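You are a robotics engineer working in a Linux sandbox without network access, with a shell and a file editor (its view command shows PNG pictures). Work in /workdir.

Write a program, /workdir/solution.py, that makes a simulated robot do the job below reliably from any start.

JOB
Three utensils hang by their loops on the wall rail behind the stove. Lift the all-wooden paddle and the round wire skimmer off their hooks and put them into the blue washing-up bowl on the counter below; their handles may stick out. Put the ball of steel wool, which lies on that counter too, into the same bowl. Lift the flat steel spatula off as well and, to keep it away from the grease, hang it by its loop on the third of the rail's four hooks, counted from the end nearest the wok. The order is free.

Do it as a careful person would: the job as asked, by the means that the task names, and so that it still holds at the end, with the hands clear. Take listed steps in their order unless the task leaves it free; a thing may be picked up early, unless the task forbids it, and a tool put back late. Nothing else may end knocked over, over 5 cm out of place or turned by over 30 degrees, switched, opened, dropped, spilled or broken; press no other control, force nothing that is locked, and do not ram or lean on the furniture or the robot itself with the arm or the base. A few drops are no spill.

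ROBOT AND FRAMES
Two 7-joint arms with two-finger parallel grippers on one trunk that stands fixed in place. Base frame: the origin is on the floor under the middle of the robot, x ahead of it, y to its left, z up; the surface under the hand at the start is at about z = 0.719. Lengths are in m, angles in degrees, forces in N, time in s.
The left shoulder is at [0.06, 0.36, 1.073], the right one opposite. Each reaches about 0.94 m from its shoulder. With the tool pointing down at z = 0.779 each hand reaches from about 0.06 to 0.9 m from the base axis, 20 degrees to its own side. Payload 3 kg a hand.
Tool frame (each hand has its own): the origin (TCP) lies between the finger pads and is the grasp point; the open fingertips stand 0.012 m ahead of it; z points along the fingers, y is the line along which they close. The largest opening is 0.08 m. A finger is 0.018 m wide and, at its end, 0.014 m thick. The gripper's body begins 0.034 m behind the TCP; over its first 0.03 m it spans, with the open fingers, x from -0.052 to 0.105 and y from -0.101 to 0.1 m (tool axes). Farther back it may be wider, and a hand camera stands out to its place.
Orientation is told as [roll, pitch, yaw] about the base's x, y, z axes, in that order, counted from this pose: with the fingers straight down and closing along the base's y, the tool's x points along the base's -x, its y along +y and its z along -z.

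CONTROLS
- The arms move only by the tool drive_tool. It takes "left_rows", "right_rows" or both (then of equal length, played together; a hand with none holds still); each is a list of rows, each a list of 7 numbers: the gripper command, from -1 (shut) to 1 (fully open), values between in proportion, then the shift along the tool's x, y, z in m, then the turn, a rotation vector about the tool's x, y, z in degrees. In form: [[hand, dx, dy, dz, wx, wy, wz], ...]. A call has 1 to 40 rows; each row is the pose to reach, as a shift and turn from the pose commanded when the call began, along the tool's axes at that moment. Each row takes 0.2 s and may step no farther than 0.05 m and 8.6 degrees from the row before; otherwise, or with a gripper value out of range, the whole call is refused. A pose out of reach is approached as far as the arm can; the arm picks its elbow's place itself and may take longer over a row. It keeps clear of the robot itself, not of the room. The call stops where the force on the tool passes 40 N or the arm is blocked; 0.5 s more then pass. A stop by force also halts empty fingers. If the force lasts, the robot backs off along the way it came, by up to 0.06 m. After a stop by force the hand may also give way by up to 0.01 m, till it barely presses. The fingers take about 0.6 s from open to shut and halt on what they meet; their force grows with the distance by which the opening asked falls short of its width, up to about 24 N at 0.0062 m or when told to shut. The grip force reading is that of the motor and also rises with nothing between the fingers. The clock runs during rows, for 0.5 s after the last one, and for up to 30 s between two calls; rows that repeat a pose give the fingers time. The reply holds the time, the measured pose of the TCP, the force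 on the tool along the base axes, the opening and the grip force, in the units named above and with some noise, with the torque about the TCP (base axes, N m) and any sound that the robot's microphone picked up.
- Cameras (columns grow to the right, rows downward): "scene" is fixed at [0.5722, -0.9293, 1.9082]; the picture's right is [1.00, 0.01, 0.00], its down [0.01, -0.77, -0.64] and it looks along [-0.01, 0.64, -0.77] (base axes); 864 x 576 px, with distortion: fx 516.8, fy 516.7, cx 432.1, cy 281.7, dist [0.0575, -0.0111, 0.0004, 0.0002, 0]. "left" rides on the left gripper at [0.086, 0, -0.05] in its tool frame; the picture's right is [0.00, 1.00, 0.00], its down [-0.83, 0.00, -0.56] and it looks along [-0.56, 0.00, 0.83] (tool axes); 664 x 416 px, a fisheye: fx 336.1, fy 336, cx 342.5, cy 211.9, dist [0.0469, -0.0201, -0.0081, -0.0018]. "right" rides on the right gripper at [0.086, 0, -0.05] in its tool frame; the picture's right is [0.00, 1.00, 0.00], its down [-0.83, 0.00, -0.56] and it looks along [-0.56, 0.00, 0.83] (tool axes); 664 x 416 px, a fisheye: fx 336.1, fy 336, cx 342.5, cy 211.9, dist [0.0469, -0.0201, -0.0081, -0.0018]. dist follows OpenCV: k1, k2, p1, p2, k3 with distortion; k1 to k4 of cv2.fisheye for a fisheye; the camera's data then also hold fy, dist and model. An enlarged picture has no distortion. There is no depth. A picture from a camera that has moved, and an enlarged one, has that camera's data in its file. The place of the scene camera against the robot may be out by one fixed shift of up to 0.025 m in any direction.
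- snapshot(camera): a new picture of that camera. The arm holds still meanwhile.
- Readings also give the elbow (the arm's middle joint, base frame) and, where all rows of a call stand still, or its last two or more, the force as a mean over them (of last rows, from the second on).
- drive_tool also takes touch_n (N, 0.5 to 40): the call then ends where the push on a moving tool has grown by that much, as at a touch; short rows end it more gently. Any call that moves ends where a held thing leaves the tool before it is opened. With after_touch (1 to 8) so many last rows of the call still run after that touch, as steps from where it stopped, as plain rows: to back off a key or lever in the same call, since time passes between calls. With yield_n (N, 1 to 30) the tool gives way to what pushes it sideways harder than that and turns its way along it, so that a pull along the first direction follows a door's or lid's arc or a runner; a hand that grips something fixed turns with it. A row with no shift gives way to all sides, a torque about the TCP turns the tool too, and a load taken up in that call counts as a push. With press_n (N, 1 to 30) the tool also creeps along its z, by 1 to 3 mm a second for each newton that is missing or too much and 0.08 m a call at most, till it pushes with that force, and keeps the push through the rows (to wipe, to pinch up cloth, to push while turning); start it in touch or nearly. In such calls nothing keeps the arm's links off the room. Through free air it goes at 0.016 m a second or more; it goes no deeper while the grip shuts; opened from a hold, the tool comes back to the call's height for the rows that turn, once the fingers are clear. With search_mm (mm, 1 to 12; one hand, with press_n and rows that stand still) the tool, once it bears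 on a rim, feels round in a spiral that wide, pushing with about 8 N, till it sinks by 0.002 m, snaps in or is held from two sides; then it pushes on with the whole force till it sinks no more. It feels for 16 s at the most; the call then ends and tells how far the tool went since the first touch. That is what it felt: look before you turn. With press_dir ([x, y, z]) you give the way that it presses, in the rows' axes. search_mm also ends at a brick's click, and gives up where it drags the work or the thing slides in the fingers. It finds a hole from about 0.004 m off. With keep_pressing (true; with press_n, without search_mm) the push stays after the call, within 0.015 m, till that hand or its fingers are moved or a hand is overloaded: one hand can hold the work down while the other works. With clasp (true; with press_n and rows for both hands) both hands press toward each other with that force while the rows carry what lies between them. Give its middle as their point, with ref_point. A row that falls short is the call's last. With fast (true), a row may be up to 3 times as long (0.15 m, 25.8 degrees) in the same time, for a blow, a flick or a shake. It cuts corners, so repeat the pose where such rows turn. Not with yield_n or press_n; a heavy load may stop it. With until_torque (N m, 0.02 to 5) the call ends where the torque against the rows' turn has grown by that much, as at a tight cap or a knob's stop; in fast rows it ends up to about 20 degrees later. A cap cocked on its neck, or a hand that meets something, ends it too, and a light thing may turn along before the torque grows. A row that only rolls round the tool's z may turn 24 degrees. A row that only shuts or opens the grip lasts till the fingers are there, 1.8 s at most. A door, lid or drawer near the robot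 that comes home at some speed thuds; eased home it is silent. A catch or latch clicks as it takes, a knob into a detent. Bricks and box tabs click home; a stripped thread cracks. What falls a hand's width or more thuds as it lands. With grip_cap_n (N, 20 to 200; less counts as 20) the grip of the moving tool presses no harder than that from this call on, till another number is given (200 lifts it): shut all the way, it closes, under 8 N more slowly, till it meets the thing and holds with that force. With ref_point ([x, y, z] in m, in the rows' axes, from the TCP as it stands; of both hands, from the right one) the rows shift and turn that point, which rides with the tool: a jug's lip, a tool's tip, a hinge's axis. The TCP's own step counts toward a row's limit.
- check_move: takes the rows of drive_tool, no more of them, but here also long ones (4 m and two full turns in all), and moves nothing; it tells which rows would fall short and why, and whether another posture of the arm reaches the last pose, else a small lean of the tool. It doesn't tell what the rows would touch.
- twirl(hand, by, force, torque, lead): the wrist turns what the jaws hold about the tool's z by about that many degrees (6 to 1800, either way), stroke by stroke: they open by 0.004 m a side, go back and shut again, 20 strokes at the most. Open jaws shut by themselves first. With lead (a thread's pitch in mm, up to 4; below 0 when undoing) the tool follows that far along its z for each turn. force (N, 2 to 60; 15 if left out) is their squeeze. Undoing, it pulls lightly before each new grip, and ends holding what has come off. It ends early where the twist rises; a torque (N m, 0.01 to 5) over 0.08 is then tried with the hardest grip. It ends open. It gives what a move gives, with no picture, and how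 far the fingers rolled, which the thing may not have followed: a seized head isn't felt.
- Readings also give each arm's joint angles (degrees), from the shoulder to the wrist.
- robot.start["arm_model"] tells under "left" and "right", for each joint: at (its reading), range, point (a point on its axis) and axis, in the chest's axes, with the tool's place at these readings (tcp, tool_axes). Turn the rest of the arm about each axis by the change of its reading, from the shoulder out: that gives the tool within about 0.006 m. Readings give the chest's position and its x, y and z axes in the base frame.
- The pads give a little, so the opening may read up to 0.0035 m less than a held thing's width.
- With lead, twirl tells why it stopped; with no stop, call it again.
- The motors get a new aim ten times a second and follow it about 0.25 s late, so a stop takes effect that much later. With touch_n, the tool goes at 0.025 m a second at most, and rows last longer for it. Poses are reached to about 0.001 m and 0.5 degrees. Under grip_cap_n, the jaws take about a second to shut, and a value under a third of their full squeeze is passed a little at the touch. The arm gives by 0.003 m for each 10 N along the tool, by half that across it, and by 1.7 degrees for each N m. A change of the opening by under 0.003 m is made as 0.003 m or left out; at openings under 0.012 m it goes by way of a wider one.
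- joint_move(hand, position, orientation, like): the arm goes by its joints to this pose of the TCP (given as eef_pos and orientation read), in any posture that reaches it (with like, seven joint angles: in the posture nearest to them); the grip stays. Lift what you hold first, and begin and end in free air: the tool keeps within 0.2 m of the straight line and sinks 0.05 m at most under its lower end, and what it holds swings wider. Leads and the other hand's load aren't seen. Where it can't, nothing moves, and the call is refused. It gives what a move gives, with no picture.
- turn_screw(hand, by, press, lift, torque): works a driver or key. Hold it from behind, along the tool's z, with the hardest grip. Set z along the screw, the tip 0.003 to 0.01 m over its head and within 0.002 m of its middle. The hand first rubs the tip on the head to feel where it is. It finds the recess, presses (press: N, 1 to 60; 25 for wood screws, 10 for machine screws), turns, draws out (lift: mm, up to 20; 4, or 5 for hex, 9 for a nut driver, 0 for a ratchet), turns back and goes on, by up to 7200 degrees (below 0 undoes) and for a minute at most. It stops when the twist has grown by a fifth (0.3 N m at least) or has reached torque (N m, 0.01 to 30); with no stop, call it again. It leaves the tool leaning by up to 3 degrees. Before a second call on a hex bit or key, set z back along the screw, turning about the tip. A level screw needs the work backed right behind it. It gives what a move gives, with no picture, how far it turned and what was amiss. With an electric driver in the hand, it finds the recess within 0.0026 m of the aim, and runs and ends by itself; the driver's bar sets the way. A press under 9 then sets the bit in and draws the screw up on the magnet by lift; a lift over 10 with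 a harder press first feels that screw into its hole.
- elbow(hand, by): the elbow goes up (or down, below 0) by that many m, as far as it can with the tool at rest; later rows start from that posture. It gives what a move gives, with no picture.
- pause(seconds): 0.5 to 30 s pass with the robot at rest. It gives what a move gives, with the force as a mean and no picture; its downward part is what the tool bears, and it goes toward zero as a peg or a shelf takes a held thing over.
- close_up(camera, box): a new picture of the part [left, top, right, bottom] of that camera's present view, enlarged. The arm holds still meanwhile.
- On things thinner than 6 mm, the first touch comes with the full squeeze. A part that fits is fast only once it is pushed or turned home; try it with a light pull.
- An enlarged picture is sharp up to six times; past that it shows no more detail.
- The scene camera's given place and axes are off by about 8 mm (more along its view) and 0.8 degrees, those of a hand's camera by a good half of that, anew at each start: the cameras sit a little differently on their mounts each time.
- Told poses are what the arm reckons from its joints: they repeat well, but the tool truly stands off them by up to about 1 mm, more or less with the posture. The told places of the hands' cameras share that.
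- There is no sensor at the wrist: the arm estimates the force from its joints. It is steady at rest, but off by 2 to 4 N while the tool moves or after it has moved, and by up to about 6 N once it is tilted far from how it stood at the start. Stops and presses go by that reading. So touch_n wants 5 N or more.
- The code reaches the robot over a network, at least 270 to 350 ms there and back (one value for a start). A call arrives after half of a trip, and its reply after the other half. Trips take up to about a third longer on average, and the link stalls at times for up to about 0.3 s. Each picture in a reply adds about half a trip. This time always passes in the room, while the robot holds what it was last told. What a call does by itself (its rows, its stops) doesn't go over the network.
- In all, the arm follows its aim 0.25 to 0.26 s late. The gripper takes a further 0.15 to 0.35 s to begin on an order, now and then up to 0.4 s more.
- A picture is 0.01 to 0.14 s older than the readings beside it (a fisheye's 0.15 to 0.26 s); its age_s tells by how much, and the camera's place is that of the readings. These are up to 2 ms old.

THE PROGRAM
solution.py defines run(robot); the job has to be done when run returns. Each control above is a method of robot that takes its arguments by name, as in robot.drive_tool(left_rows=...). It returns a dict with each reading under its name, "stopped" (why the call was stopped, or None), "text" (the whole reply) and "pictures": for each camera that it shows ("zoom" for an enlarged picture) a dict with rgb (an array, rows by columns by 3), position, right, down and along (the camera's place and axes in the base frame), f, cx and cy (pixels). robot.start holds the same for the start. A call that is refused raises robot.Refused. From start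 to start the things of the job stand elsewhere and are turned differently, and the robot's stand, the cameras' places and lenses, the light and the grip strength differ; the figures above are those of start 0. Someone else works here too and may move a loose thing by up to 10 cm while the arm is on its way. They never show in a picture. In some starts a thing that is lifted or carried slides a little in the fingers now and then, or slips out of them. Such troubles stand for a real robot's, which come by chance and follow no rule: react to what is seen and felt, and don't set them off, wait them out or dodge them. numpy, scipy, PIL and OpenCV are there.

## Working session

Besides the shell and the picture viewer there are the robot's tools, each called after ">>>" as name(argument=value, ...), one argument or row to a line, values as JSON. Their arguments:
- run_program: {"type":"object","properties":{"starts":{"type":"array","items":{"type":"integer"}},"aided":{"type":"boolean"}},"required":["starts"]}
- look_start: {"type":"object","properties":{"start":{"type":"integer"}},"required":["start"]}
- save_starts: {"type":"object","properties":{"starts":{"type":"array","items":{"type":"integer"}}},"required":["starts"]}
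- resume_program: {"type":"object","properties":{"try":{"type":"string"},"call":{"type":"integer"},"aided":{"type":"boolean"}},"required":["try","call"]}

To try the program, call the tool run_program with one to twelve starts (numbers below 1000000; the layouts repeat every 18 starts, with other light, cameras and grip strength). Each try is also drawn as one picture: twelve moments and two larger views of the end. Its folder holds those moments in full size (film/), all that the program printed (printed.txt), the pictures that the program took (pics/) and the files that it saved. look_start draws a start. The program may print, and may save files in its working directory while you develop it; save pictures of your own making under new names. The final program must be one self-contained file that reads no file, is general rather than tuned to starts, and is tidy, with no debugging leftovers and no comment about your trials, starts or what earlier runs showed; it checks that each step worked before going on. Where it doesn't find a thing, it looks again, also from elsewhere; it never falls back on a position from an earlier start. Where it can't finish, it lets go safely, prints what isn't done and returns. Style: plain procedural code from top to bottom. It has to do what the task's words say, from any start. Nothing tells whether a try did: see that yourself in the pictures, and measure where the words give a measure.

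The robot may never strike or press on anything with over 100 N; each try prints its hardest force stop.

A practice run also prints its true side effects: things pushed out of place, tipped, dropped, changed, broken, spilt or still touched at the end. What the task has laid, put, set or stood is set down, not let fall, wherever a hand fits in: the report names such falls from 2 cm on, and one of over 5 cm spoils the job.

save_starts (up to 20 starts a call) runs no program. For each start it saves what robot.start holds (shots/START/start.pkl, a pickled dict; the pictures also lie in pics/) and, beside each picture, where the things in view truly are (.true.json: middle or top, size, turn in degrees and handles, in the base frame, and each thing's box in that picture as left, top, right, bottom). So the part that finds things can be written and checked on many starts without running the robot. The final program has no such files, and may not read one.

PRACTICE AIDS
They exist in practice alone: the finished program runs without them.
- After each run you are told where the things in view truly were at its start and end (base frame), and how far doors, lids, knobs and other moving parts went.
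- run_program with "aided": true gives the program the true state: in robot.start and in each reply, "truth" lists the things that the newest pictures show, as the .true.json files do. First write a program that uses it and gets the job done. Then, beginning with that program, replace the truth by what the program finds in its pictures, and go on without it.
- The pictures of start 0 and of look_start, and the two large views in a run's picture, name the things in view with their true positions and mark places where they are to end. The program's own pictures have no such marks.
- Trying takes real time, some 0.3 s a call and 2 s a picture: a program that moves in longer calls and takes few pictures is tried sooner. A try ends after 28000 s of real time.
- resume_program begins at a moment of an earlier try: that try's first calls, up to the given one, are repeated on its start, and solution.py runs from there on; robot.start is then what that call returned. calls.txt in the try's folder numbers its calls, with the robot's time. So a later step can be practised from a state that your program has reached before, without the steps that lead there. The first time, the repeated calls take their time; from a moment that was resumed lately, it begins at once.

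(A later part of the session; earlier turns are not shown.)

```bash
cd /workdir; sed -n 330,640p dev/main.py
```

```text
    slack tells how far it may have shifted along, and turned (radians) about, the given axes.
    """
    eye = camera_pose(pic)[0]

    def moved(x):
        return loop + axes @ x[:3], Rotation.from_rotvec(axes @ x[3:]).as_matrix() @ frame

    def gaps(x, depth, offset, normal):
        new_loop, new_frame = moved(x)
        return ((new_loop - depth[:, None] * new_frame[:, 2] + offset - eye) * normal).sum(1)

    x = np.zeros(6)
    for reach in (0.03, 0.012, 0.005, 0.003):
        outline = handle_outline(pic, moved(x)[0], moved(x)[1][:, 2], reach)
        x = least_squares(lambda x: np.r_[x / slack, soften(gaps(x, *outline) * 8 / reach)], x, x_scale=slack).x
    return moved(x) if np.sum(np.abs(gaps(x, *outline)) < 0.001) >= 16 else None


def steeliness(pics, centre, half_width, half_height):
    """How much bluer than the wall an upright patch is: above zero for steel, far below for wood."""
    patch = grid(centre, LEFT, UP, np.linspace(-half_width, half_width, 9), np.linspace(-half_height, half_height, 9))
    blues = [tint(pic, "b", "r") for pic in pics]
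    values = np.array([sample(pic, blue - np.median(blue), patch) for pic, blue in zip(pics, blues)])
    require(np.isfinite(values).any(), "a part of the rail is out of view")
    return np.nanmedian(values)


def name_utensils(pics, loops):
    """Tell the utensils by their heads: wood, open wire, sheet steel."""
    heads = np.array([steeliness(pics, loop - 0.29 * UP, 0.018, 0.018) for loop in loops])
    require(np.diff(np.sort(heads)).min() > 0.03, "the utensils cannot be told apart")
    return dict(zip(("paddle", "skimmer", "spatula"), loops[np.argsort(heads)]))


def list_hooks(pics, loops):
    """Where a loop hangs on each hook, from left to right. The empty hook is where the steel rail goes on."""
    along = loops[0, 1] - loops[:, 1]
    slots = np.round(along / np.diff(along).min())
    pitch, first = np.polyfit(slots, loops, 1)
    choices = [first + np.arange(start, start + HOOK_COUNT)[:, None] * pitch
               for start in range(int(slots[-1]) - HOOK_COUNT + 1, 1)]
    require(choices, "the hooks are not evenly spaced")
    return max(choices, key=lambda hooks: min(steeliness(pics, hook + HOOK_ROOT, 0.04, 0.006) for hook in hooks))


# ---------------------------------------------------------------- seeing the counter

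def find_wool(pic, centre, half):
    """The middle of a ring of fine, bristly texture within that square, or None."""
    cell, border = 0.0015, 40
    plane = level_grid(centre, COUNTER_Z + 0.022, half + border * cell, cell)
    light = sample(pic, np.log(colours(pic, 0.6).mean(2) + 8), plane)
    hidden = cv2.dilate(np.isnan(light).astype(np.uint8), np.ones((7, 7), np.uint8)) > 0
    light = np.nan_to_num(light)
    rough = np.minimum(cv2.GaussianBlur(np.abs(light - cv2.medianBlur(light, 5)), (0, 0), 1.0) / 0.06, 1)
    rough[hidden] = 0
    u, v = np.mgrid[-36:37, -36:37] * cell
    radius, sector = np.hypot(u, v), ((np.arctan2(u, v) / np.pi + 1) * 4).astype(int) % 8

    def sectors(inner, outer):
        parts = [(sector == k) & (radius > inner) & (radius < outer) for k in range(8)]
        return np.sort([cv2.filter2D(rough, -1, (part / part.sum()).astype(np.float32)) for part in parts], 0)

    score = sectors(0.015, WOOL_RADIUS - 0.002)[:3].mean(0) - sectors(WOOL_RADIUS + 0.004, 0.054)[3:5].mean(0)
    score, plane = (a[border:-border, border:-border] for a in (score, plane))
    if score.max() < 0.35:
        return None
    weight = np.maximum(score - 0.6 * score.max(), 0) * (length(plane - plane.reshape(-1, 3)[score.argmax()]) < 0.02)
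    return np.tensordot(weight, plane, 2) / weight.sum()


def bowl_blue(pic):
    """From 0 to 1: how well each pixel has the bowl's colour."""
    blue = tint(pic, "b", "g")
    return np.clip((blue - min(np.percentile(blue, 25), 0) - 0.1) / 0.06, 0, 1)


def find_bowl(pic):
    """The middle of the rim, the heading of its long axis, and the share of its outline that was seen."""
    blue = bowl_blue(pic)
    centre, yaws = pic["position"] + 0.2 * AHEAD, np.arange(-90, 90, 6)
    for cell, half, band in ((0.008, 0.56, 0.02), (0.002, 0.02, 0.008)):
        border = round(0.24 / cell)
        plane = level_grid(centre, RIM_Z, half + border * cell, cell)
        seen = np.nan_to_num(sample(pic, blue, plane) - 0.5)
        window = level_grid(np.zeros(3), 0, border * cell, cell)
        matches = []
        for yaw in yaws:
            out = beyond_rim(window, 0, yaw) / band
            outline = (-np.clip(4 * out, -1, 1) * np.clip(2 - 2 * np.abs(out), 0, 1)).astype(np.float32)
            match = cv2.matchTemplate(seen, outline / outline.clip(0).sum(), cv2.TM_CCORR)
            _, score, _, (column, row) = cv2.minMaxLoc(match)
            matches.append((plane[row + border, column + border], yaw, score))
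        centre, yaw, score = max(matches, key=lambda match: match[2])
        yaws = yaw + np.arange(-8, 9)
    return centre, yaw, score


def find_stove(pic):
    """The stove's dark blue front panel: its x and the y of both ends of what is in view, or None."""
    blue = tint(pic, "b", "r")
    bowl = cv2.morphologyEx((bowl_blue(pic) > 0.9).astype(np.uint8), cv2.MORPH_OPEN, np.ones((15, 15), np.uint8))
    blue[cv2.dilate(bowl, np.ones((13, 13), np.uint8)) > 0] = np.nan
    xs, ys = np.arange(0.25, 0.75, 0.002), np.arange(-0.9, 0.9, 0.005)

    def band(*depths):
        return np.mean([sample(pic, blue, grid((STOVE_TOP - d) * UP, LEFT, AHEAD, ys, xs)) for d in depths], 0)

    upper, lower = band(0.011, 0.019, 0.029), band(0.037, 0.047, 0.057)
    contrast = np.minimum(upper, lower) - np.maximum(band(0.074, 0.084), band(-0.003, -0.013))
    row = np.nan_to_num(contrast).clip(0, 0.1).sum(1).argmax()
    strength = np.nan_to_num((upper + lower)[row] / 2 - np.nanmedian(blue))
    panel = (strength > max(0.03, 0.45 * np.sort(strength)[-40])).astype(np.uint8)[None]
    panel = cv2.morphologyEx(panel, cv2.MORPH_OPEN, np.ones((1, 3), np.uint8))
    panel = cv2.morphologyEx(panel, cv2.MORPH_CLOSE, np.ones((1, 11), np.uint8))
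    count, labels = cv2.connectedComponents(panel)
    span = max((ys[labels[0] == k] for k in range(1, count)), key=len, default=[])
    return (xs[row], span[0], span[-1]) if len(span) > 45 else None


# ---------------------------------------------------------------- looking round

def counter_views(robot):
    """Pictures of the counter from one place after another, for as long as they are asked for."""
    withdraw(robot, ELBOW_UP)
    for place in ((0.38, -0.27, 1.1), (0.38, -0.05, 1.15), (0.4, -0.55, 1.12), (0.6, -0.45, 1.2), (0.5, -0.2, 1.25)):
        move(robot, np.array(place), tool_axes(12))
        yield look(robot)


def survey_counter(robot):
    """Find the stove and the bowl."""
    for pic in counter_views(robot):
        stove, (centre, yaw, seen) = find_stove(pic), find_bowl(pic)
        if stove:
            known.setdefault("stove", stove)
        if seen > 0.15:
            known.setdefault("bowl", (centre, yaw))
        if "stove" in known and "bowl" in known:
            locate_bowl(robot)
            return
    raise Trouble("the stove or the bowl is not to be seen")


def locate_bowl(robot):
    """Measure the bowl from above, following it if it has moved. The hand stays there; gives the picture."""
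    for aside in (0, 0, 0.06, -0.06, -0.15):
        above = np.array([known["bowl"][0][0] + 0.02, known["bowl"][0][1] + aside, 1.15])
        move(robot, above, tool_axes(13))
        require(not readings["stopped"], "the way to the bowl was cut short")
        pic = look(robot)
        centre, yaw, seen = find_bowl(pic)
        if seen > 0.15:
            known["bowl"] = centre, yaw
        if seen > 0.35 and length((centre - above)[:2]) < 0.11:
            return pic
    raise Trouble("the bowl is not to be seen")


def sight_rail(robot, shift):
    """Find the three loops roughly, from two places that both show them. Also gives those pictures."""
    sightings = []
    for x, y in ((0.54, -0.43), (0.54, -0.18), (0.5, -0.31), (0.5, -0.05), (0.5, -0.6), (0.58, -0.36)):
        move(robot, shift + [x, y, 1.32], tool_axes(-52))
        pic = look(robot)
        rays = sight_handles(pic)
        if len(rays) < 3:
            continue
        for other, other_rays in sightings:
            eyes = camera_pose(pic)[0], camera_pose(other)[0]
            tops, misses = map(np.array, zip(*(meeting_point(eyes, pair) for pair in zip(rays, other_rays))))
            if misses.max() < 0.01 and np.ptp(tops[:, [0, 2]], axis=0).max() < 0.03:
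                return tops + LOOP_OVER_HANDLE * UP, [other, pic]
        sightings.append((pic, rays))
    raise Trouble("the utensils are not to be seen")


def survey_rail(robot, shift):
    """Post the left camera, measure and name the utensils, and find the hooks. The views lie off by the shift."""
    mounts.update(left=np.zeros(6), right=np.zeros(6))
    withdraw(robot, ELBOW_OUT)
    loops, wide_pics = sight_rail(robot, shift)
    axes = tool_axes(-64, -50)
    post = loops[0] + [-0.22, 0.3, -0.02] - axes @ CAMERA_ON_TOOL
    move(robot, np.array([0.45, post[1] + 0.05, 1.45]), tool_axes(-35, -25), hand="left")
    move(robot, post, axes, hand="left")
    known["side view"] = look(robot, "left")
    pics = wide_pics + [watch(robot, loop - 0.05 * UP, 0.09) for loop in loops]
    for offset, pitch, yaw, roll in (((-0.15, -0.12, -0.02), -62, 28, 0), ((-0.14, 0, -0.08), -75, 0, 0),
                                     ((-0.14, 0, 0.01), -62, 0, 60), ((-0.14, 0, 0.01), -62, 0, -85),
                                     ((-0.14, 0.1, -0.02), -62, -20, 0), ((-0.14, 0, 0.03), -40, 0, 0)):
        move(robot, loops.mean(0) + shift + offset, tool_axes(pitch, yaw) @ turn(UP, roll))
        pics.append(look(robot))
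    loops = fit_rail(pics, loops)
    known["loops"] = name_utensils(wide_pics, loops)
    known["hooks"] = list_hooks(wide_pics, loops)


def survey(robot):
    """Make out the rail and the counter, from other places if the pictures fall short."""
    for shift in 0.03 * np.array([0 * UP, -AHEAD - LEFT, -UP, LEFT - AHEAD]):
        try:
            if "hooks" not in known:
                survey_rail(robot, shift)
            return survey_counter(robot)
        except Trouble as trouble:
            print(f"Looking round: {trouble}.")
    raise Trouble("the things of the job cannot be made out")


def target_hook():
    """The wok stands on the stove, so the hooks count from the stove's side."""
    stove_on_left = np.mean(known["stove"][1:]) > known["hooks"][:, 1].mean()
    return known["hooks"][TARGET_HOOK - 1 if stove_on_left else -TARGET_HOOK]


# ---------------------------------------------------------------- the steel wool

def bowl_lane():
    """The bowl's axes with x along the side that points most nearly ahead, and half the floor's length that way."""
    yaw = known["bowl"][1]
    quarters = round(yaw / 90)
    return turn(UP, yaw - 90 * quarters), FLOOR_HALF[quarters % 2]


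def locate_wool(robot):
    """Find the steel wool on the counter, and measure it from close above."""
    for pic in counter_views(robot):
        wool = find_wool(pic, pic["position"] + 0.25 * AHEAD, 0.4)
        if wool is not None and beyond_rim(wool, *known["bowl"]) > -0.03:
            move(robot, np.array([wool[0] + 0.02, wool[1], 1.1]), tool_axes(10))
            move(robot, np.array([wool[0] + 0.02, wool[1], 0.97]), tool_axes(10))
            wool = find_wool(look(robot), wool, 0.12)
            if wool is not None:
                return wool
            withdraw(robot)
    raise Trouble("it is not to be seen")


def clearance(points):
    """How near the points come to the counter, the stove, its knobs or the bowl."""
    front, right_end, left_end = known["stove"]
    stove = beyond_box(points, (front - 0.004, right_end - 0.01, 0), (2, left_end + 0.01, STOVE_TOP))
    knobs = beyond_box(points, (front - KNOB_REACH, right_end + KNOB_INSET, KNOB_TOP - 0.035), (2, left_end, KNOB_TOP))
    height = points[..., 2] - RIM_Z
    bowl = np.maximum(beyond_rim(points, *known["bowl"]) + 0.25 * np.maximum(-height - 0.03, 0), height)
    return min(stove.min(), knobs.min(), bowl.min(), points[..., 2].min() - COUNTER_Z + 0.003)


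def plan_wool_grasp(robot, wool):
    """Three poses down to the steel wool: as upright as the things beside it allow, and in reach both ways."""
    hand = np.array([point for low, high in HAND_BOXES for point in itertools.product(
        *(np.linspace(a, b, 2 + int((b - a) / 0.015)) for a, b in zip(low, high)))])
    plans = []
    for pitch, yaw, back in itertools.product(range(25, -31, -5), range(-60, 91, 15), (0.002, 0.008)):
        axes = tool_axes(pitch, yaw)
        grasp = wool - back * turn(UP, yaw)[:, 0] + 0.001 * UP
        near = grasp - 0.045 * axes[:, 2]
        way = [near + 0.15 * UP, near, grasp]
        swept = np.r_[np.linspace(way[0], near, 8), np.linspace(near, grasp, 4)[1:]]
        room = clearance(swept[:, None] + hand @ axes.T)
        cramp = 0.325 - length((grasp - WRIST_BEHIND_TOOL * axes[:, 2] - RIGHT_SHOULDER)[:2])
        cost = abs(pitch) / 10 + abs(yaw) / 20 + back / 0.005 + max(0.012 - room, 0) / 0.002 + max(cramp, 0) / 0.015
        cost += 5 * sum(length(turn_between(axes, failed)) < 12 for failed in known["failed grasps"])
        if room > 0.001:
            plans.append((cost, [(position, axes) for position in way]))
    for _, way in sorted(plans, key=lambda plan: plan[0])[:25]:
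        if in_reach(robot, way + way[1::-1] + [(FREE_AIR, tool_axes(0))]):
            return way
    raise Trouble("there is no room to grasp it")


def pick_wool(robot, wool):
    """Lift the steel wool, unless it turns out to lie elsewhere by now. Gives the hand's pitch."""
    high, near, grasp = plan_wool_grasp(robot, wool)
    set_jaws(robot, 0.08)
    moved = False
    if move(robot, *high) and move(robot, *near, step=0.01, within=0.002, touch_n=9):
        seen = find_wool(look(robot), wool, 0.04)
        moved = seen is None or abs((seen - wool) @ near[1][:, 1]) > 0.012
        if not moved and move(robot, *grasp, step=0.005, touch_n=7) and set_jaws(robot, 0) < 0.02:
            set_jaws(robot, 0.08)
        move(robot, *near, step=0.02)
    if not (moved or holding()):
        known["failed grasps"].append(grasp[1])
    move(robot, *high)
    withdraw(robot)
    require(not moved, "it has been moved")
    require(holding(), "it is not in the hand")
    return np.degrees(np.arcsin(-grasp[1][0, 2]))


def lay_wool(robot, pitch):
    """Set the steel wool down on the bowl's floor, between the places for the two utensils."""
    for allowance in (0.015, 0.025, 0.035):
        locate_bowl(robot)
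        lane = bowl_lane()[0]
        axes = lane @ tool_axes(pitch / 2.5)
        spot = known["bowl"][0] + 0.035 * lane[:, 0] + (FLOOR_Z + 0.014 - RIM_Z) * UP
        if move(robot, spot + 0.2 * UP, axes) and move(robot, spot + 0.05 * UP, axes, step=0.01, touch_n=8):
            move(robot, spot, axes, step=0.004, touch_n=5)
        require(holding(), "it slipped out of the hand")
        down = length(tool_pose()[0] - spot) < allowance
        if down:
            set_jaws(robot, 0.08)
        move(robot, tool_pose()[0] + 0.25 * UP, axes)
        if down:
            return
    raise Trouble("it does not get down to the bowl's floor")
```

```bash
cd /workdir; sed -n 640,920p dev/main.py
```

```text
def wool_in_bowl(robot):
    wool = find_wool(locate_bowl(robot), known["bowl"][0], 0.17)
    return wool is not None and beyond_rim(wool, *known["bowl"]) < -0.03


# ---------------------------------------------------------------- the utensils

def note_grip(loop, frame):
    position, axes = tool_pose()
    known["grip"] = (loop - position) @ axes, axes.T @ frame


def held_pose():
    (position, axes), (loop, frame) = tool_pose(), known["grip"]
    return position + axes @ loop, axes @ frame


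def carry(robot, loop, frame, **options):
    """Bring the held utensil to a pose. True if it arrived without being stopped."""
    axes = frame @ known["grip"][1].T
    arrived = move(robot, loop - axes @ known["grip"][0], axes, **options)
    require(holding(), "it slipped out of the hand")
    return arrived


def check_grip(robot):
    """See from the side how the utensil sits in the fingers, where it can slide and swivel."""
    for radius in (0.08, 0.13):
        loop, frame = held_pose()
        pic = watch(robot, loop - 0.04 * frame[:, 2], radius)
        seen = fit_handle(pic, loop, frame, tool_pose()[1], np.array([0.01, 0.0001, 0.02, 0.001, 0.2, 0.001]))
        if seen:
            return note_grip(*seen)


def follow_hook(robot, hook, path):
    """Lead the loop along a path by the hook. False at the first touch."""
    return all(carry(robot, hook + [x, 0, z], turn(LEFT, lean), step=0.004, within=0.0015, touch_n=6)
               for x, z, lean in path)


def facing_pose(loop):
    """A pose from which the right camera shows the whole of a hanging utensil."""
    x, y, _ = loop - RIGHT_SHOULDER
    return loop + [-0.17, 0, -0.09], tool_axes(-60, np.degrees(np.arctan2(y, x)) / 2)


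def see_hanging(robot, loop):
    """The loop of a utensil that hangs about there, seen from where the hand is, or None."""
    seen = fit_handle(look(robot), loop, UPRIGHT, UPRIGHT, np.array([0.0002, 0.01, 0.0005, 0.02, 0.02, 0.001]))
    return seen and seen[0]


def find_hanging(robot, loop):
    """Look for a utensil that hangs about there, from in front and from aside. Gives its loop, or None."""
    position, axes = facing_pose(loop)
    for shift in (0 * UP, -0.03 * AHEAD - 0.06 * LEFT):
        move(robot, position + shift, axes)
        seen = see_hanging(robot, loop)
        if seen is not None:
            return seen


def grasp_handle(robot, name):
    """Grip a hanging utensil by its handle, low enough for the hand to stay clear of the hook."""
    loop = known["loops"][name]
    axes = facing_pose(loop)[1] @ turn(LEFT, -20)
    depth = 0.1 if name == "spatula" else 0.088
    withdraw(robot, ELBOW_OUT if length(loop - RIGHT_SHOULDER) < 0.96 else ELBOW_UP)
    set_jaws(robot, 0.06)
    seen = find_hanging(robot, loop)
    require(seen is not None, "it is not on its hook")
    require(move(robot, seen - depth * UP - 0.06 * axes[:, 2], axes), "it is out of reach")
    seen = see_hanging(robot, seen)
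    require(seen is not None, "it is no longer on its hook")
    if abs(seen[1] - loop[1]) > 0.003:
        loop = seen
    require(move(robot, loop - depth * UP, axes, step=0.01, within=0.0006, touch_n=10), "the hand did not get to it")
    require(abs(set_jaws(robot, 0) - 2 * HANDLE_RADIUS) < 0.004, "the fingers missed its handle")
    note_grip(loop, UPRIGHT)
    return loop


def unhook(robot, hook):
    """Lead the held loop off a hook, looking where it really is after every touch, and draw back."""
    for nudge in HOOK_NUDGES:
        loop, frame = held_pose()
        x, _, z = loop - hook
        if (hook + HOOK_TIP - loop) @ frame[:, 0] > 0.007:
            require(carry(robot, loop - 0.03 * AHEAD, frame, step=0.005, touch_n=8), "it is caught at the rail")
            return
        xs, zs, leans = HOOK_PATH[::-1].T
        if abs(z - np.interp(x, xs, zs)) > 0.012:
            carry(robot, loop + (xs[0] - 0.01 - x) * AHEAD, frame, step=0.004, touch_n=6)
        else:
            x = min(x + 0.004, 0)
            path = [(x, np.interp(x, xs, zs), np.interp(x, xs, leans)), *HOOK_PATH[HOOK_PATH[:, 0] < x - 0.002]]
            follow_hook(robot, hook + nudge, path)
        check_grip(robot)
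    raise Trouble("it does not come off its hook")


def rest_on_hook(robot, hook):
    """Lower the held loop till the hook bears it. True if it is felt and seen to do so."""
    arrived = carry(robot, hook - 0.008 * UP, UPRIGHT, step=0.002, touch_n=5)
    borne = not arrived and readings["stopped"]
    check_grip(robot)
    return bool(borne) and np.all(np.abs(held_pose()[0] - hook) < [0.02, 0.006, 0.006])


def leave_rail(robot):
    """Open the hand and draw it straight back from the wall."""
    set_jaws(robot, 0.06)
    position, axes = tool_pose()
    move(robot, position - 0.06 * axes[:, 2], axes, step=0.02)


def hang(robot, hook):
    """Thread the held utensil's loop onto a hook and let go once the hook bears it."""
    x, z, lean = HOOK_PATH[-1]
    for nudge in HOOK_NUDGES:
        require(carry(robot, hook + [x - 0.03, 0, z], turn(LEFT, lean)), "the hook is out of reach")
        check_grip(robot)
        if follow_hook(robot, hook + nudge, HOOK_PATH[::-1]) and rest_on_hook(robot, hook + nudge):
            return leave_rail(robot)
        check_grip(robot)
        unhook(robot, hook)
    raise Trouble("its loop does not go onto the hook")


def resting_pose(name):
    """A utensil's pose in the bowl: its head on the floor at the near end, its handle on the far rim."""
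    lane, half = bowl_lane()
    side = -1 if name == "paddle" else 1
    slope = np.degrees(np.arctan2(RIM_Z - FLOOR_Z + 0.003, 2 * half + 0.015))
    frame = lane @ turn(UP, -3 * side) @ turn(LEFT, 90 - slope)
    tip = known["bowl"][0] + lane @ [0.008 - half, 0.048 * side, FLOOR_Z + 0.008 - RIM_Z]
    return tip + LOOP_TO_TIP[name] * frame[:, 2], frame


def lay_utensil(robot, name):
    """Carry the held utensil from the rail to the bowl and let go once it lies there."""
    loop, frame = held_pose()
    carry(robot, loop + [-0.04, 0, -0.03], turn(LEFT, 45))
    for allowance in (0.015, 0.03, 0.045):
        locate_bowl(robot)
        loop, frame = resting_pose(name)
        if carry(robot, loop + 0.2 * UP, frame) and carry(robot, loop + 0.03 * UP, frame, step=0.01, touch_n=8):
            carry(robot, loop, frame, step=0.004, touch_n=6)
        down = length(held_pose()[0] - loop) < allowance
        if down:
            set_jaws(robot, 0.04)
        position, axes = tool_pose()
        move(robot, position + 0.2 * UP, axes)
        if down:
            return
    raise Trouble("it does not get down into the bowl")


def utensil_in_bowl(robot, name):
    """Whether a wooden handle shows in the bowl about where that utensil belongs."""
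    pic = locate_bowl(robot)
    loop, frame = resting_pose(name)
    strip = grid(loop, frame[:, 1], -frame[:, 2], np.arange(-0.03, 0.03, 0.002), np.arange(0.05, 0.12, 0.005))
    red = tint(pic, "r", "b")
    return (sample(pic, red - np.median(red[bowl_blue(pic) == 0]), strip) > 0.04).any(1).mean() > 0.6


# ---------------------------------------------------------------- the job

def put_back(robot, name):
    """Leave the held utensil on the hook where its loop is, or else hang it where it came from."""
    loop = held_pose()[0]
    hook = min(known["hooks"], key=lambda hook: length(hook - loop))
    if length(hook - loop) < 0.03 and rest_on_hook(robot, hook):
        known["loops"][name] = hook
        leave_rail(robot)
    else:
        unhook(robot, hook)
        hang(robot, known["loops"][name])


def let_go(robot, name):
    """After a failed step: hang up or set down what is still in the hand, and get the hand clear."""
    if holding() and "grip" in known:
        with contextlib.suppress(Trouble):
            put_back(robot, name)
    if "hooks" in known and length(known["hooks"] - 0.09 * UP - tool_pose()[0]).min() < 0.07:
        leave_rail(robot)
    if holding():
        withdraw(robot)
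        above = known["bowl"][0] + 0.3 * UP
        if move(robot, above, tool_axes(0)):
            move(robot, above + (FLOOR_Z + 0.014 - above[2]) * UP, tool_axes(0), step=0.012, touch_n=6)
        set_jaws(robot, 0.08)
    withdraw(robot)


def bring(robot, name):
    """One go at taking a thing to its place."""
    if name == "steel wool":
        lay_wool(robot, pick_wool(robot, locate_wool(robot)))
    elif name == "spatula":
        require(find_hanging(robot, target_hook()) is None, "its hook is taken")
        unhook(robot, grasp_handle(robot, name))
        hang(robot, target_hook())
        known["loops"][name] = target_hook()
    else:
        unhook(robot, grasp_handle(robot, name))
        lay_utensil(robot, name)


def in_place(robot, name):
    """Look whether a thing is where it has to end."""
    if name == "steel wool":
        return wool_in_bowl(robot)
    if name == "spatula":
        hook = target_hook()
        return length(known["loops"][name] - hook) < 0.02 and find_hanging(robot, hook) is not None
    return utensil_in_bowl(robot, name)


def settle(robot, name):
    """Take a thing to its place, anew after each failure. True once it is seen there."""
    for _ in range(TRIES):
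        try:
            bring(robot, name)
        except (Trouble, robot.Refused) as trouble:
            print(f"The {name}: {trouble}.")
            let_go(robot, name)
        if in_place(robot, name):
            return True
    return False


def run(robot):
    readings.update(robot.start)
    jaws.update(left=1.0, right=1.0)
    known.clear()
    known["failed grasps"] = []
    left_start = tool_pose("left")
    done = dict.fromkeys(PLACES, False)
    try:
        survey(robot)
        for name in PLACES:
            done[name] = settle(robot, name)
        for name in reversed(PLACES):
            done[name] = in_place(robot, name) or settle(robot, name)
    except (Trouble, robot.Refused) as trouble:
        print(f"Cannot go on: {trouble}.")
    with contextlib.suppress(Trouble, robot.Refused):
        move(robot, *left_start, hand="left")
        withdraw(robot)
    for name, place in PLACES.items():
        print(f"The {name} is {place}." if done[name] else f"NOT DONE: the {name} is not {place}.")
```

```bash
cd /workdir; cat dev/debug.py; cat dev/faults.py; cat runs/017_start1/log.txt | tail -80; cat runs/017_start1/printed.txt | tail -30
```

```text
# ======== development wrapper
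import pickle, sys, traceback, time
np.set_printoptions(precision=4, suppress=True, linewidth=220)
REC = []
def _truth(name):
    for r in reversed(REC):
        for o in (r[2].get('truth') or []):
            if name in o['name']: return o
        if r[2].get('truth') is not None and 'pictures' in r[2] and r[0] in ('drive_tool',): pass
def _wrap_robot(robot):
    class R:
        Refused = robot.Refused
        start = robot.start
        def __getattr__(self, n):
            def f(**kw):
                st = [fr.name for fr in traceback.extract_stack()[:-1] if fr.name not in ('g', '<genexpr>', 'move', 'look')]
                where = '/'.join(st[st.index('_run') + 1:] if '_run' in st else st[-3:])
                try: r = getattr(robot, n)(**kw)
                except robot.Refused as x:
                    print(len(REC), where, n, 'REFUSED', x); raise
                REC.append((n, kw, r, where))
                if 'right_eef_pos' in r and n != 'check_move':
                    h = 'left' if 'left_rows' in kw else 'right'
                    print(len(REC), where, 't', r['t'], r[h + '_eef_pos'], r[h + '_orientation'], 'F', r[h + '_ft_force'], 'gap', r[h + '_finger_gap'], 'q', [round(q) for q in r[h + '_joint angles']], ('STOP ' + r['stopped'][:110]) if r['stopped'] else '', ('SOUND ' + r['text'][r['text'].find('sound'):][:80]) if 'sound' in r['text'] else '')
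                elif n == 'check_move': print(len(REC), where, r['text'][:200])
                else: print(len(REC), where, n)
                return r
            return f
    return R()
def _say(name, extra=None):
    f = globals()[name]
    def g(*a, **k):
        t0 = time.process_time(); r = f(*a, **k)
        try: e = extra(r, a) if extra else ''
        except Exception as x: e = repr(x)
        print('     >', name, r if not isinstance(r, tuple) or name != 'fit_handle' else (r[0], r[1][:, 2]), e, '(%.1fs)' % (time.process_time() - t0))
        return r
    globals()[name] = g
def _c(name):
    o = _truth(name)
    return o and (o['centre'], o['yaw'], o['tilt'])
def _grip(r, a):
    loop, frame = held_pose()
    return 'loop', loop, 'lean %.1f' % np.degrees(np.arctan2(frame[0, 2], frame[2, 2])), 'in hand', known['grip'][0], 'angle %.1f' % np.degrees(np.arctan2(known['grip'][1][2, 2], -known['grip'][1][0, 2])), [(n, _c(n)) for n in LOOP_TO_TIP if _c(n) and length(np.array(_c(n)[0]) - loop) < 0.18]
_say('fit_rail', lambda r, a: (mounts, _c('paddle'))); _say('fit_handle'); _say('find_wool', lambda r, a: _c('scourer')); _say('find_bowl', lambda r, a: _c('bowl')); _say('find_stove')
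_say('steeliness'); _say('list_hooks'); _say('check_grip', _grip); _say('rest_on_hook'); _say('utensil_in_bowl'); _say('plan_wool_grasp', lambda r, a: '')
_run = run
_run.__code__ = _run.__code__.replace(co_name='_run')
def run(robot):
    out = sys.stdout; sys.stdout = open('log.txt', 'w', buffering=1)
    try: _run(_wrap_robot(robot))
    except Exception: traceback.print_exc(file=sys.stdout); print(traceback.format_exc()[-400:], file=out)
    finally:
        pickle.dump((robot.start, REC), open('rec.pkl', 'wb')); sys.stdout.close(); sys.stdout = out
        for l in open('log.txt'):
            if not l[0].isdigit() and not l.startswith(' ') and len(l) < 200: print(l.rstrip())

import os
_K = int(os.getcwd().split('start')[-1]) % 18 if 'start' in os.getcwd() else -1
def _once(name, when, act, nth=1):
    f = globals()[name]; st = {'n': 0}
    def g(*a, **k):
        names = [fr.name for fr in traceback.extract_stack()]
        if all(w in names for w in when):
            st['n'] += 1
            if st['n'] == nth:
                print('FAULT', name); return act(f, *a, **k)
        return f(*a, **k)
    globals()[name] = g
def _raise(f, *a, **k): raise Trouble('injected')
def _after_raise(f, *a, **k): f(*a, **k); raise Trouble('injected')
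def _drop(f, robot, *a, **k):
    g = known.get('grip'); set_jaws(robot, 0.07); set_jaws(robot, 0)
    if g: known['grip'] = g
    return f(robot, *a, **k)
def _shift(d):
    def act(f, *a, **k): return f(*a, **k) + np.array(d)
    return act
print('fault', _K, os.getcwd())
if _K == 0: _once('locate_bowl', ['lay_utensil'], _raise)
if _K == 1: _once('hang', [], lambda f, robot, hook: f(robot, hook + [0, 0.016, 0]))
if _K == 2: _once('unhook', [], _raise)
if _K == 3: _once('locate_bowl', ['lay_wool'], _raise)
if _K == 4: _once('note_grip', ['grasp_handle'], _raise)
if _K == 5: _once('withdraw', ['pick_wool'], _drop)
if _K == 6: _once('fit_rail', [], _after_raise)
if _K == 7: _once('fit_rail', [], _shift([0, 0.004, -0.003]))
if _K == 8: _once('fit_rail', [], _shift([-0.005, 0, 0.003]))
if _K == 9: _once('lay_utensil', [], _drop)
if _K == 10: _once('hang', [], _drop)
if _K == 11: _once('locate_bowl', ['lay_utensil'], _drop, 2)
274 settle/bring/grasp_handle/withdraw t 531.1 [0.4803, -0.3809, 1.2206] [-0.1, -0.3, -0.1] F [0.8, -1.3, 2.9] gap 0.06 q [-10, -25, 6, 122, 2, 82, -5]  
275 settle/bring/grasp_handle/withdraw t 532.4 [0.4807, -0.3798, 1.2199] [0.0, -0.1, 0.0] F [0.4, -1.6, 3.1] gap 0.06 q [-1, -25, -2, 122, -1, 82, -2]  
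276 settle/bring/grasp_handle/set_jaws t 533.7 [0.4806, -0.3798, 1.22] [0.0, -0.1, 0.0] F [0.4, -1.8, 2.9] gap 0.06 q [-1, -25, -1, 122, -1, 83, -2]  
277 settle/bring/grasp_handle/find_hanging t 537.0 [0.7879, -0.1611, 1.2881] [0.2, -59.7, 6.1] F [2.0, -0.2, 0.1] gap 0.06 q [6, 12, 8, 96, -32, 15, 34]  
278 settle/bring/grasp_handle/find_hanging/see_hanging snapshot
     > fit_handle None  (0.0s)
279 settle/bring/grasp_handle/find_hanging t 539.0 [0.7595, -0.2203, 1.2881] [0.0, -60.3, 6.3] F [-0.6, 0.3, -0.9] gap 0.06 q [0, 4, 9, 107, -22, 9, 23]  
280 settle/bring/grasp_handle/find_hanging/see_hanging snapshot
     > fit_handle None  (0.0s)
The spatula: it is not on its hook.
281 settle/let_go/withdraw t 542.8 [0.4803, -0.3786, 1.22] [-0.1, 0.1, -0.1] F [-0.2, -0.7, 4.2] gap 0.06 q [-3, -25, 0, 122, 0, 83, -3]  
282 settle/bring/find_hanging t 545.6 [0.789, -0.4216, 1.2871] [0.0, -59.9, -1.8] F [-0.2, -0.6, -0.2] gap 0.06 q [-3, 7, -1, 104, 12, 9, -13]  
283 settle/bring/find_hanging/see_hanging snapshot
     > fit_handle None  (0.0s)
284 settle/bring/find_hanging t 547.5 [0.7569, -0.4816, 1.2879] [-0.1, -60.3, -2.0] F [0.3, 1.2, -1.3] gap 0.06 q [-9, 3, 2, 108, 29, 10, -32]  
285 settle/bring/find_hanging/see_hanging snapshot
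     > fit_handle None  (0.0s)
286 settle/bring/grasp_handle/withdraw t 550.5 [0.4796, -0.3804, 1.2207] [-0.2, -0.2, -0.3] F [0.2, -0.1, 4.5] gap 0.06 q [-9, -25, 5, 122, 2, 83, -4]  
287 settle/bring/grasp_handle/withdraw t 551.8 [0.4802, -0.3802, 1.2197] [0.0, 0.1, -0.2] F [-0.2, 0.9, 3.8] gap 0.06 q [-1, -25, -2, 122, -1, 83, -2]  
288 settle/bring/grasp_handle/set_jaws t 553.1 [0.4801, -0.3801, 1.2199] [0.0, 0.1, -0.2] F [-0.3, 0.9, 3.8] gap 0.06 q [-1, -25, -1, 122, -1, 83, -2]  
289 settle/bring/grasp_handle/find_hanging t 556.0 [0.7883, -0.1588, 1.2886] [-0.2, -60.0, 6.5] F [2.1, -1.0, -1.5] gap 0.06 q [7, 12, 8, 96, -33, 15, 34]  
290 settle/bring/grasp_handle/find_hanging/see_hanging snapshot
     > fit_handle None  (0.0s)
291 settle/bring/grasp_handle/find_hanging t 557.9 [0.7594, -0.2197, 1.2883] [-0.3, -60.1, 6.6] F [0.8, 2.3, -1.8] gap 0.06 q [0, 4, 10, 107, -22, 10, 23]  
292 settle/bring/grasp_handle/find_hanging/see_hanging snapshot
     > fit_handle None  (0.0s)
The spatula: it is not on its hook.
293 settle/let_go/withdraw t 560.9 [0.4798, -0.3792, 1.2206] [0.5, -0.4, 0.2] F [-1.1, 1.1, 2.6] gap 0.06 q [-4, -25, 1, 123, 1, 82, -3]  
294 settle/bring/find_hanging t 563.4 [0.7885, -0.4236, 1.2847] [-0.5, -59.3, -1.5] F [0.4, -0.3, -0.6] gap 0.06 q [-4, 7, 0, 104, 11, 10, -12]  
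295 settle/bring/find_hanging/see_hanging snapshot
     > fit_handle None  (0.0s)
296 settle/bring/find_hanging t 565.3 [0.7582, -0.4812, 1.2868] [-0.6, -60.2, -1.5] F [0.4, -0.7, -1.3] gap 0.06 q [-10, 3, 2, 108, 29, 10, -32]  
297 settle/bring/find_hanging/see_hanging snapshot
     > fit_handle None  (0.0s)
298 settle/bring/grasp_handle/withdraw t 568.3 [0.4792, -0.3797, 1.2207] [0.2, -0.3, 0.0] F [-0.2, -0.8, 1.3] gap 0.06 q [-10, -26, 6, 123, 3, 82, -5]  
299 settle/bring/grasp_handle/withdraw t 569.6 [0.4797, -0.3801, 1.2198] [0.3, 0.0, 0.1] F [-0.1, 0.4, 2.4] gap 0.06 q [-1, -25, -2, 122, 0, 83, -2]  
300 settle/bring/grasp_handle/set_jaws t 570.9 [0.4797, -0.3802, 1.2198] [0.3, 0.0, 0.1] F [-0.1, 0.3, 2.3] gap 0.06 q [-1, -25, -2, 122, 0, 83, -2]  
301 settle/bring/grasp_handle/find_hanging t 574.3 [0.7899, -0.1608, 1.2869] [-0.7, -59.9, 6.9] F [0.8, 0.5, -1.1] gap 0.06 q [6, 12, 8, 96, -33, 15, 34]  
302 settle/bring/grasp_handle/find_hanging/see_hanging snapshot
     > fit_handle None  (0.0s)
303 settle/bring/grasp_handle/find_hanging t 576.3 [0.7583, -0.2199, 1.2883] [0.4, -59.9, 5.6] F [1.7, -1.5, -1.3] gap 0.06 q [0, 4, 10, 107, -22, 10, 24]  
304 settle/bring/grasp_handle/find_hanging/see_hanging snapshot
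     > fit_handle None  (0.0s)
The spatula: it is not on its hook.
305 settle/let_go/withdraw t 580.1 [0.4819, -0.3803, 1.22] [-0.2, -0.4, 0.4] F [-0.1, 1.5, 4.1] gap 0.06 q [-3, -25, 0, 122, 0, 82, -3]  
306 settle/bring/find_hanging t 582.5 [0.7874, -0.423, 1.287] [-0.1, -59.7, -1.9] F [0.4, 0.4, -0.3] gap 0.06 q [-3, 7, -1, 104, 12, 10, -12]  
307 settle/bring/find_hanging/see_hanging snapshot
     > fit_handle None  (0.0s)
308 settle/bring/find_hanging t 585.1 [0.7587, -0.4802, 1.2863] [0.5, -60.3, -2.5] F [0.4, -1.4, -0.4] gap 0.06 q [-10, 3, 2, 108, 29, 10, -32]  
309 settle/bring/find_hanging/see_hanging snapshot
     > fit_handle None  (0.0s)
310 settle/bring/grasp_handle/withdraw t 588.1 [0.4796, -0.3804, 1.2203] [-0.4, 0.3, -0.2] F [0.1, 1.5, 2.0] gap 0.06 q [-9, -25, 5, 122, 2, 83, -5]  
311 settle/bring/grasp_handle/withdraw t 590.2 [0.48, -0.3795, 1.2201] [0.2, 0.1, -0.1] F [0.6, 1.7, 2.7] gap 0.06 q [-2, -25, -1, 122, 0, 83, -2]  
312 settle/bring/grasp_handle/set_jaws t 591.4 [0.48, -0.3795, 1.2201] [0.2, 0.1, 0.0] F [0.6, 1.7, 2.9] gap 0.06 q [-2, -25, -1, 122, 0, 83, -2]  
313 settle/bring/grasp_handle/find_hanging t 594.8 [0.7887, -0.1619, 1.288] [-0.2, -59.8, 6.3] F [1.6, -0.1, 0.0] gap 0.06 q [6, 12, 9, 96, -33, 15, 34]  
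314 settle/bring/grasp_handle/find_hanging/see_hanging snapshot
     > fit_handle None  (0.0s)
315 settle/bring/grasp_handle/find_hanging t 596.9 [0.7594, -0.219, 1.2882] [0.0, -60.3, 6.3] F [-0.1, 1.3, -1.7] gap 0.06 q [0, 4, 10, 107, -22, 9, 24]  
316 settle/bring/grasp_handle/find_hanging/see_hanging snapshot
     > fit_handle None  (0.0s)
The spatula: it is not on its hook.
317 settle/let_go/withdraw t 600.6 [0.4801, -0.3795, 1.2204] [-0.2, -0.1, 0.2] F [-2.2, -0.2, 0.6] gap 0.06 q [-4, -25, 1, 122, 0, 83, -3]  
318 in_place/utensil_in_bowl/locate_bowl t 602.6 [0.7136, -0.441, 1.1509] [0.3, 13.2, 0.0] F [-1.9, 1.4, 3.4] gap 0.06 q [-6, 31, -1, 60, -1, 102, -7]  
319 in_place/utensil_in_bowl/locate_bowl snapshot
     > find_bowl (array([ 0.6949, -0.4413,  0.869 ]), np.int64(63), 0.6824432611465454) ([0.695, -0.44, 0.794], -116.0, 0) (0.2s)
     > utensil_in_bowl True  (0.2s)
320 in_place/utensil_in_bowl/locate_bowl t 604.4 [0.7153, -0.4412, 1.1488] [-0.1, 12.8, -0.1] F [-0.4, 2.0, 1.9] gap 0.06 q [-6, 31, -1, 61, -1, 101, -7]  
321 in_place/utensil_in_bowl/locate_bowl snapshot
     > find_bowl (array([ 0.695 , -0.4396,  0.869 ]), np.int64(63), 0.6856575012207031) ([0.695, -0.44, 0.794], -116.0, 0) (0.2s)
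     > utensil_in_bowl True  (0.2s)
322 in_place/wool_in_bowl/locate_bowl t 606.1 [0.7152, -0.4398, 1.15] [-0.1, 12.8, 0.0] F [-1.3, 1.3, 2.0] gap 0.06 q [-6, 31, -1, 61, -1, 101, -7]  
323 in_place/wool_in_bowl/locate_bowl snapshot
     > find_bowl (array([ 0.695, -0.44 ,  0.869]), np.int64(63), 0.6900478601455688) ([0.695, -0.44, 0.794], -116.0, 0) (0.2s)
     > find_wool [ 0.7277 -0.459   0.741 ] ([0.727, -0.456, 0.741], -40.0, 0) (0.1s)
324  t 610.1 [0.3334, -0.0283, 1.4539] [0.1, -0.2, -0.3] F [0.3, 0.2, -0.7] gap 0.08 q [62, 6, -8, 51, 1, 124, 54]  
325 withdraw t 612.1 [0.4801, -0.3791, 1.2198] [-0.1, 0.1, -0.2] F [-0.1, -1.1, 1.8] gap 0.06 q [-4, -25, 1, 122, 0, 83, -3]  
The steel wool is in the bowl.
The paddle is in the bowl.
The skimmer is in the bowl.
NOT DONE: the spatula is not on the third hook.
fault 1 /workdir/runs/017_start1
FAULT hang
The spatula: its loop does not go onto the hook.
The spatula: it is not on its hook.
The spatula: it is not on its hook.
The spatula: it is not on its hook.
The spatula: it is not on its hook.
The spatula: it is not on its hook.
The spatula: it is not on its hook.
The spatula: it is not on its hook.
The steel wool is in the bowl.
The paddle is in the bowl.
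The skimmer is in the bowl.
NOT DONE: the spatula is not on the third hook.
```

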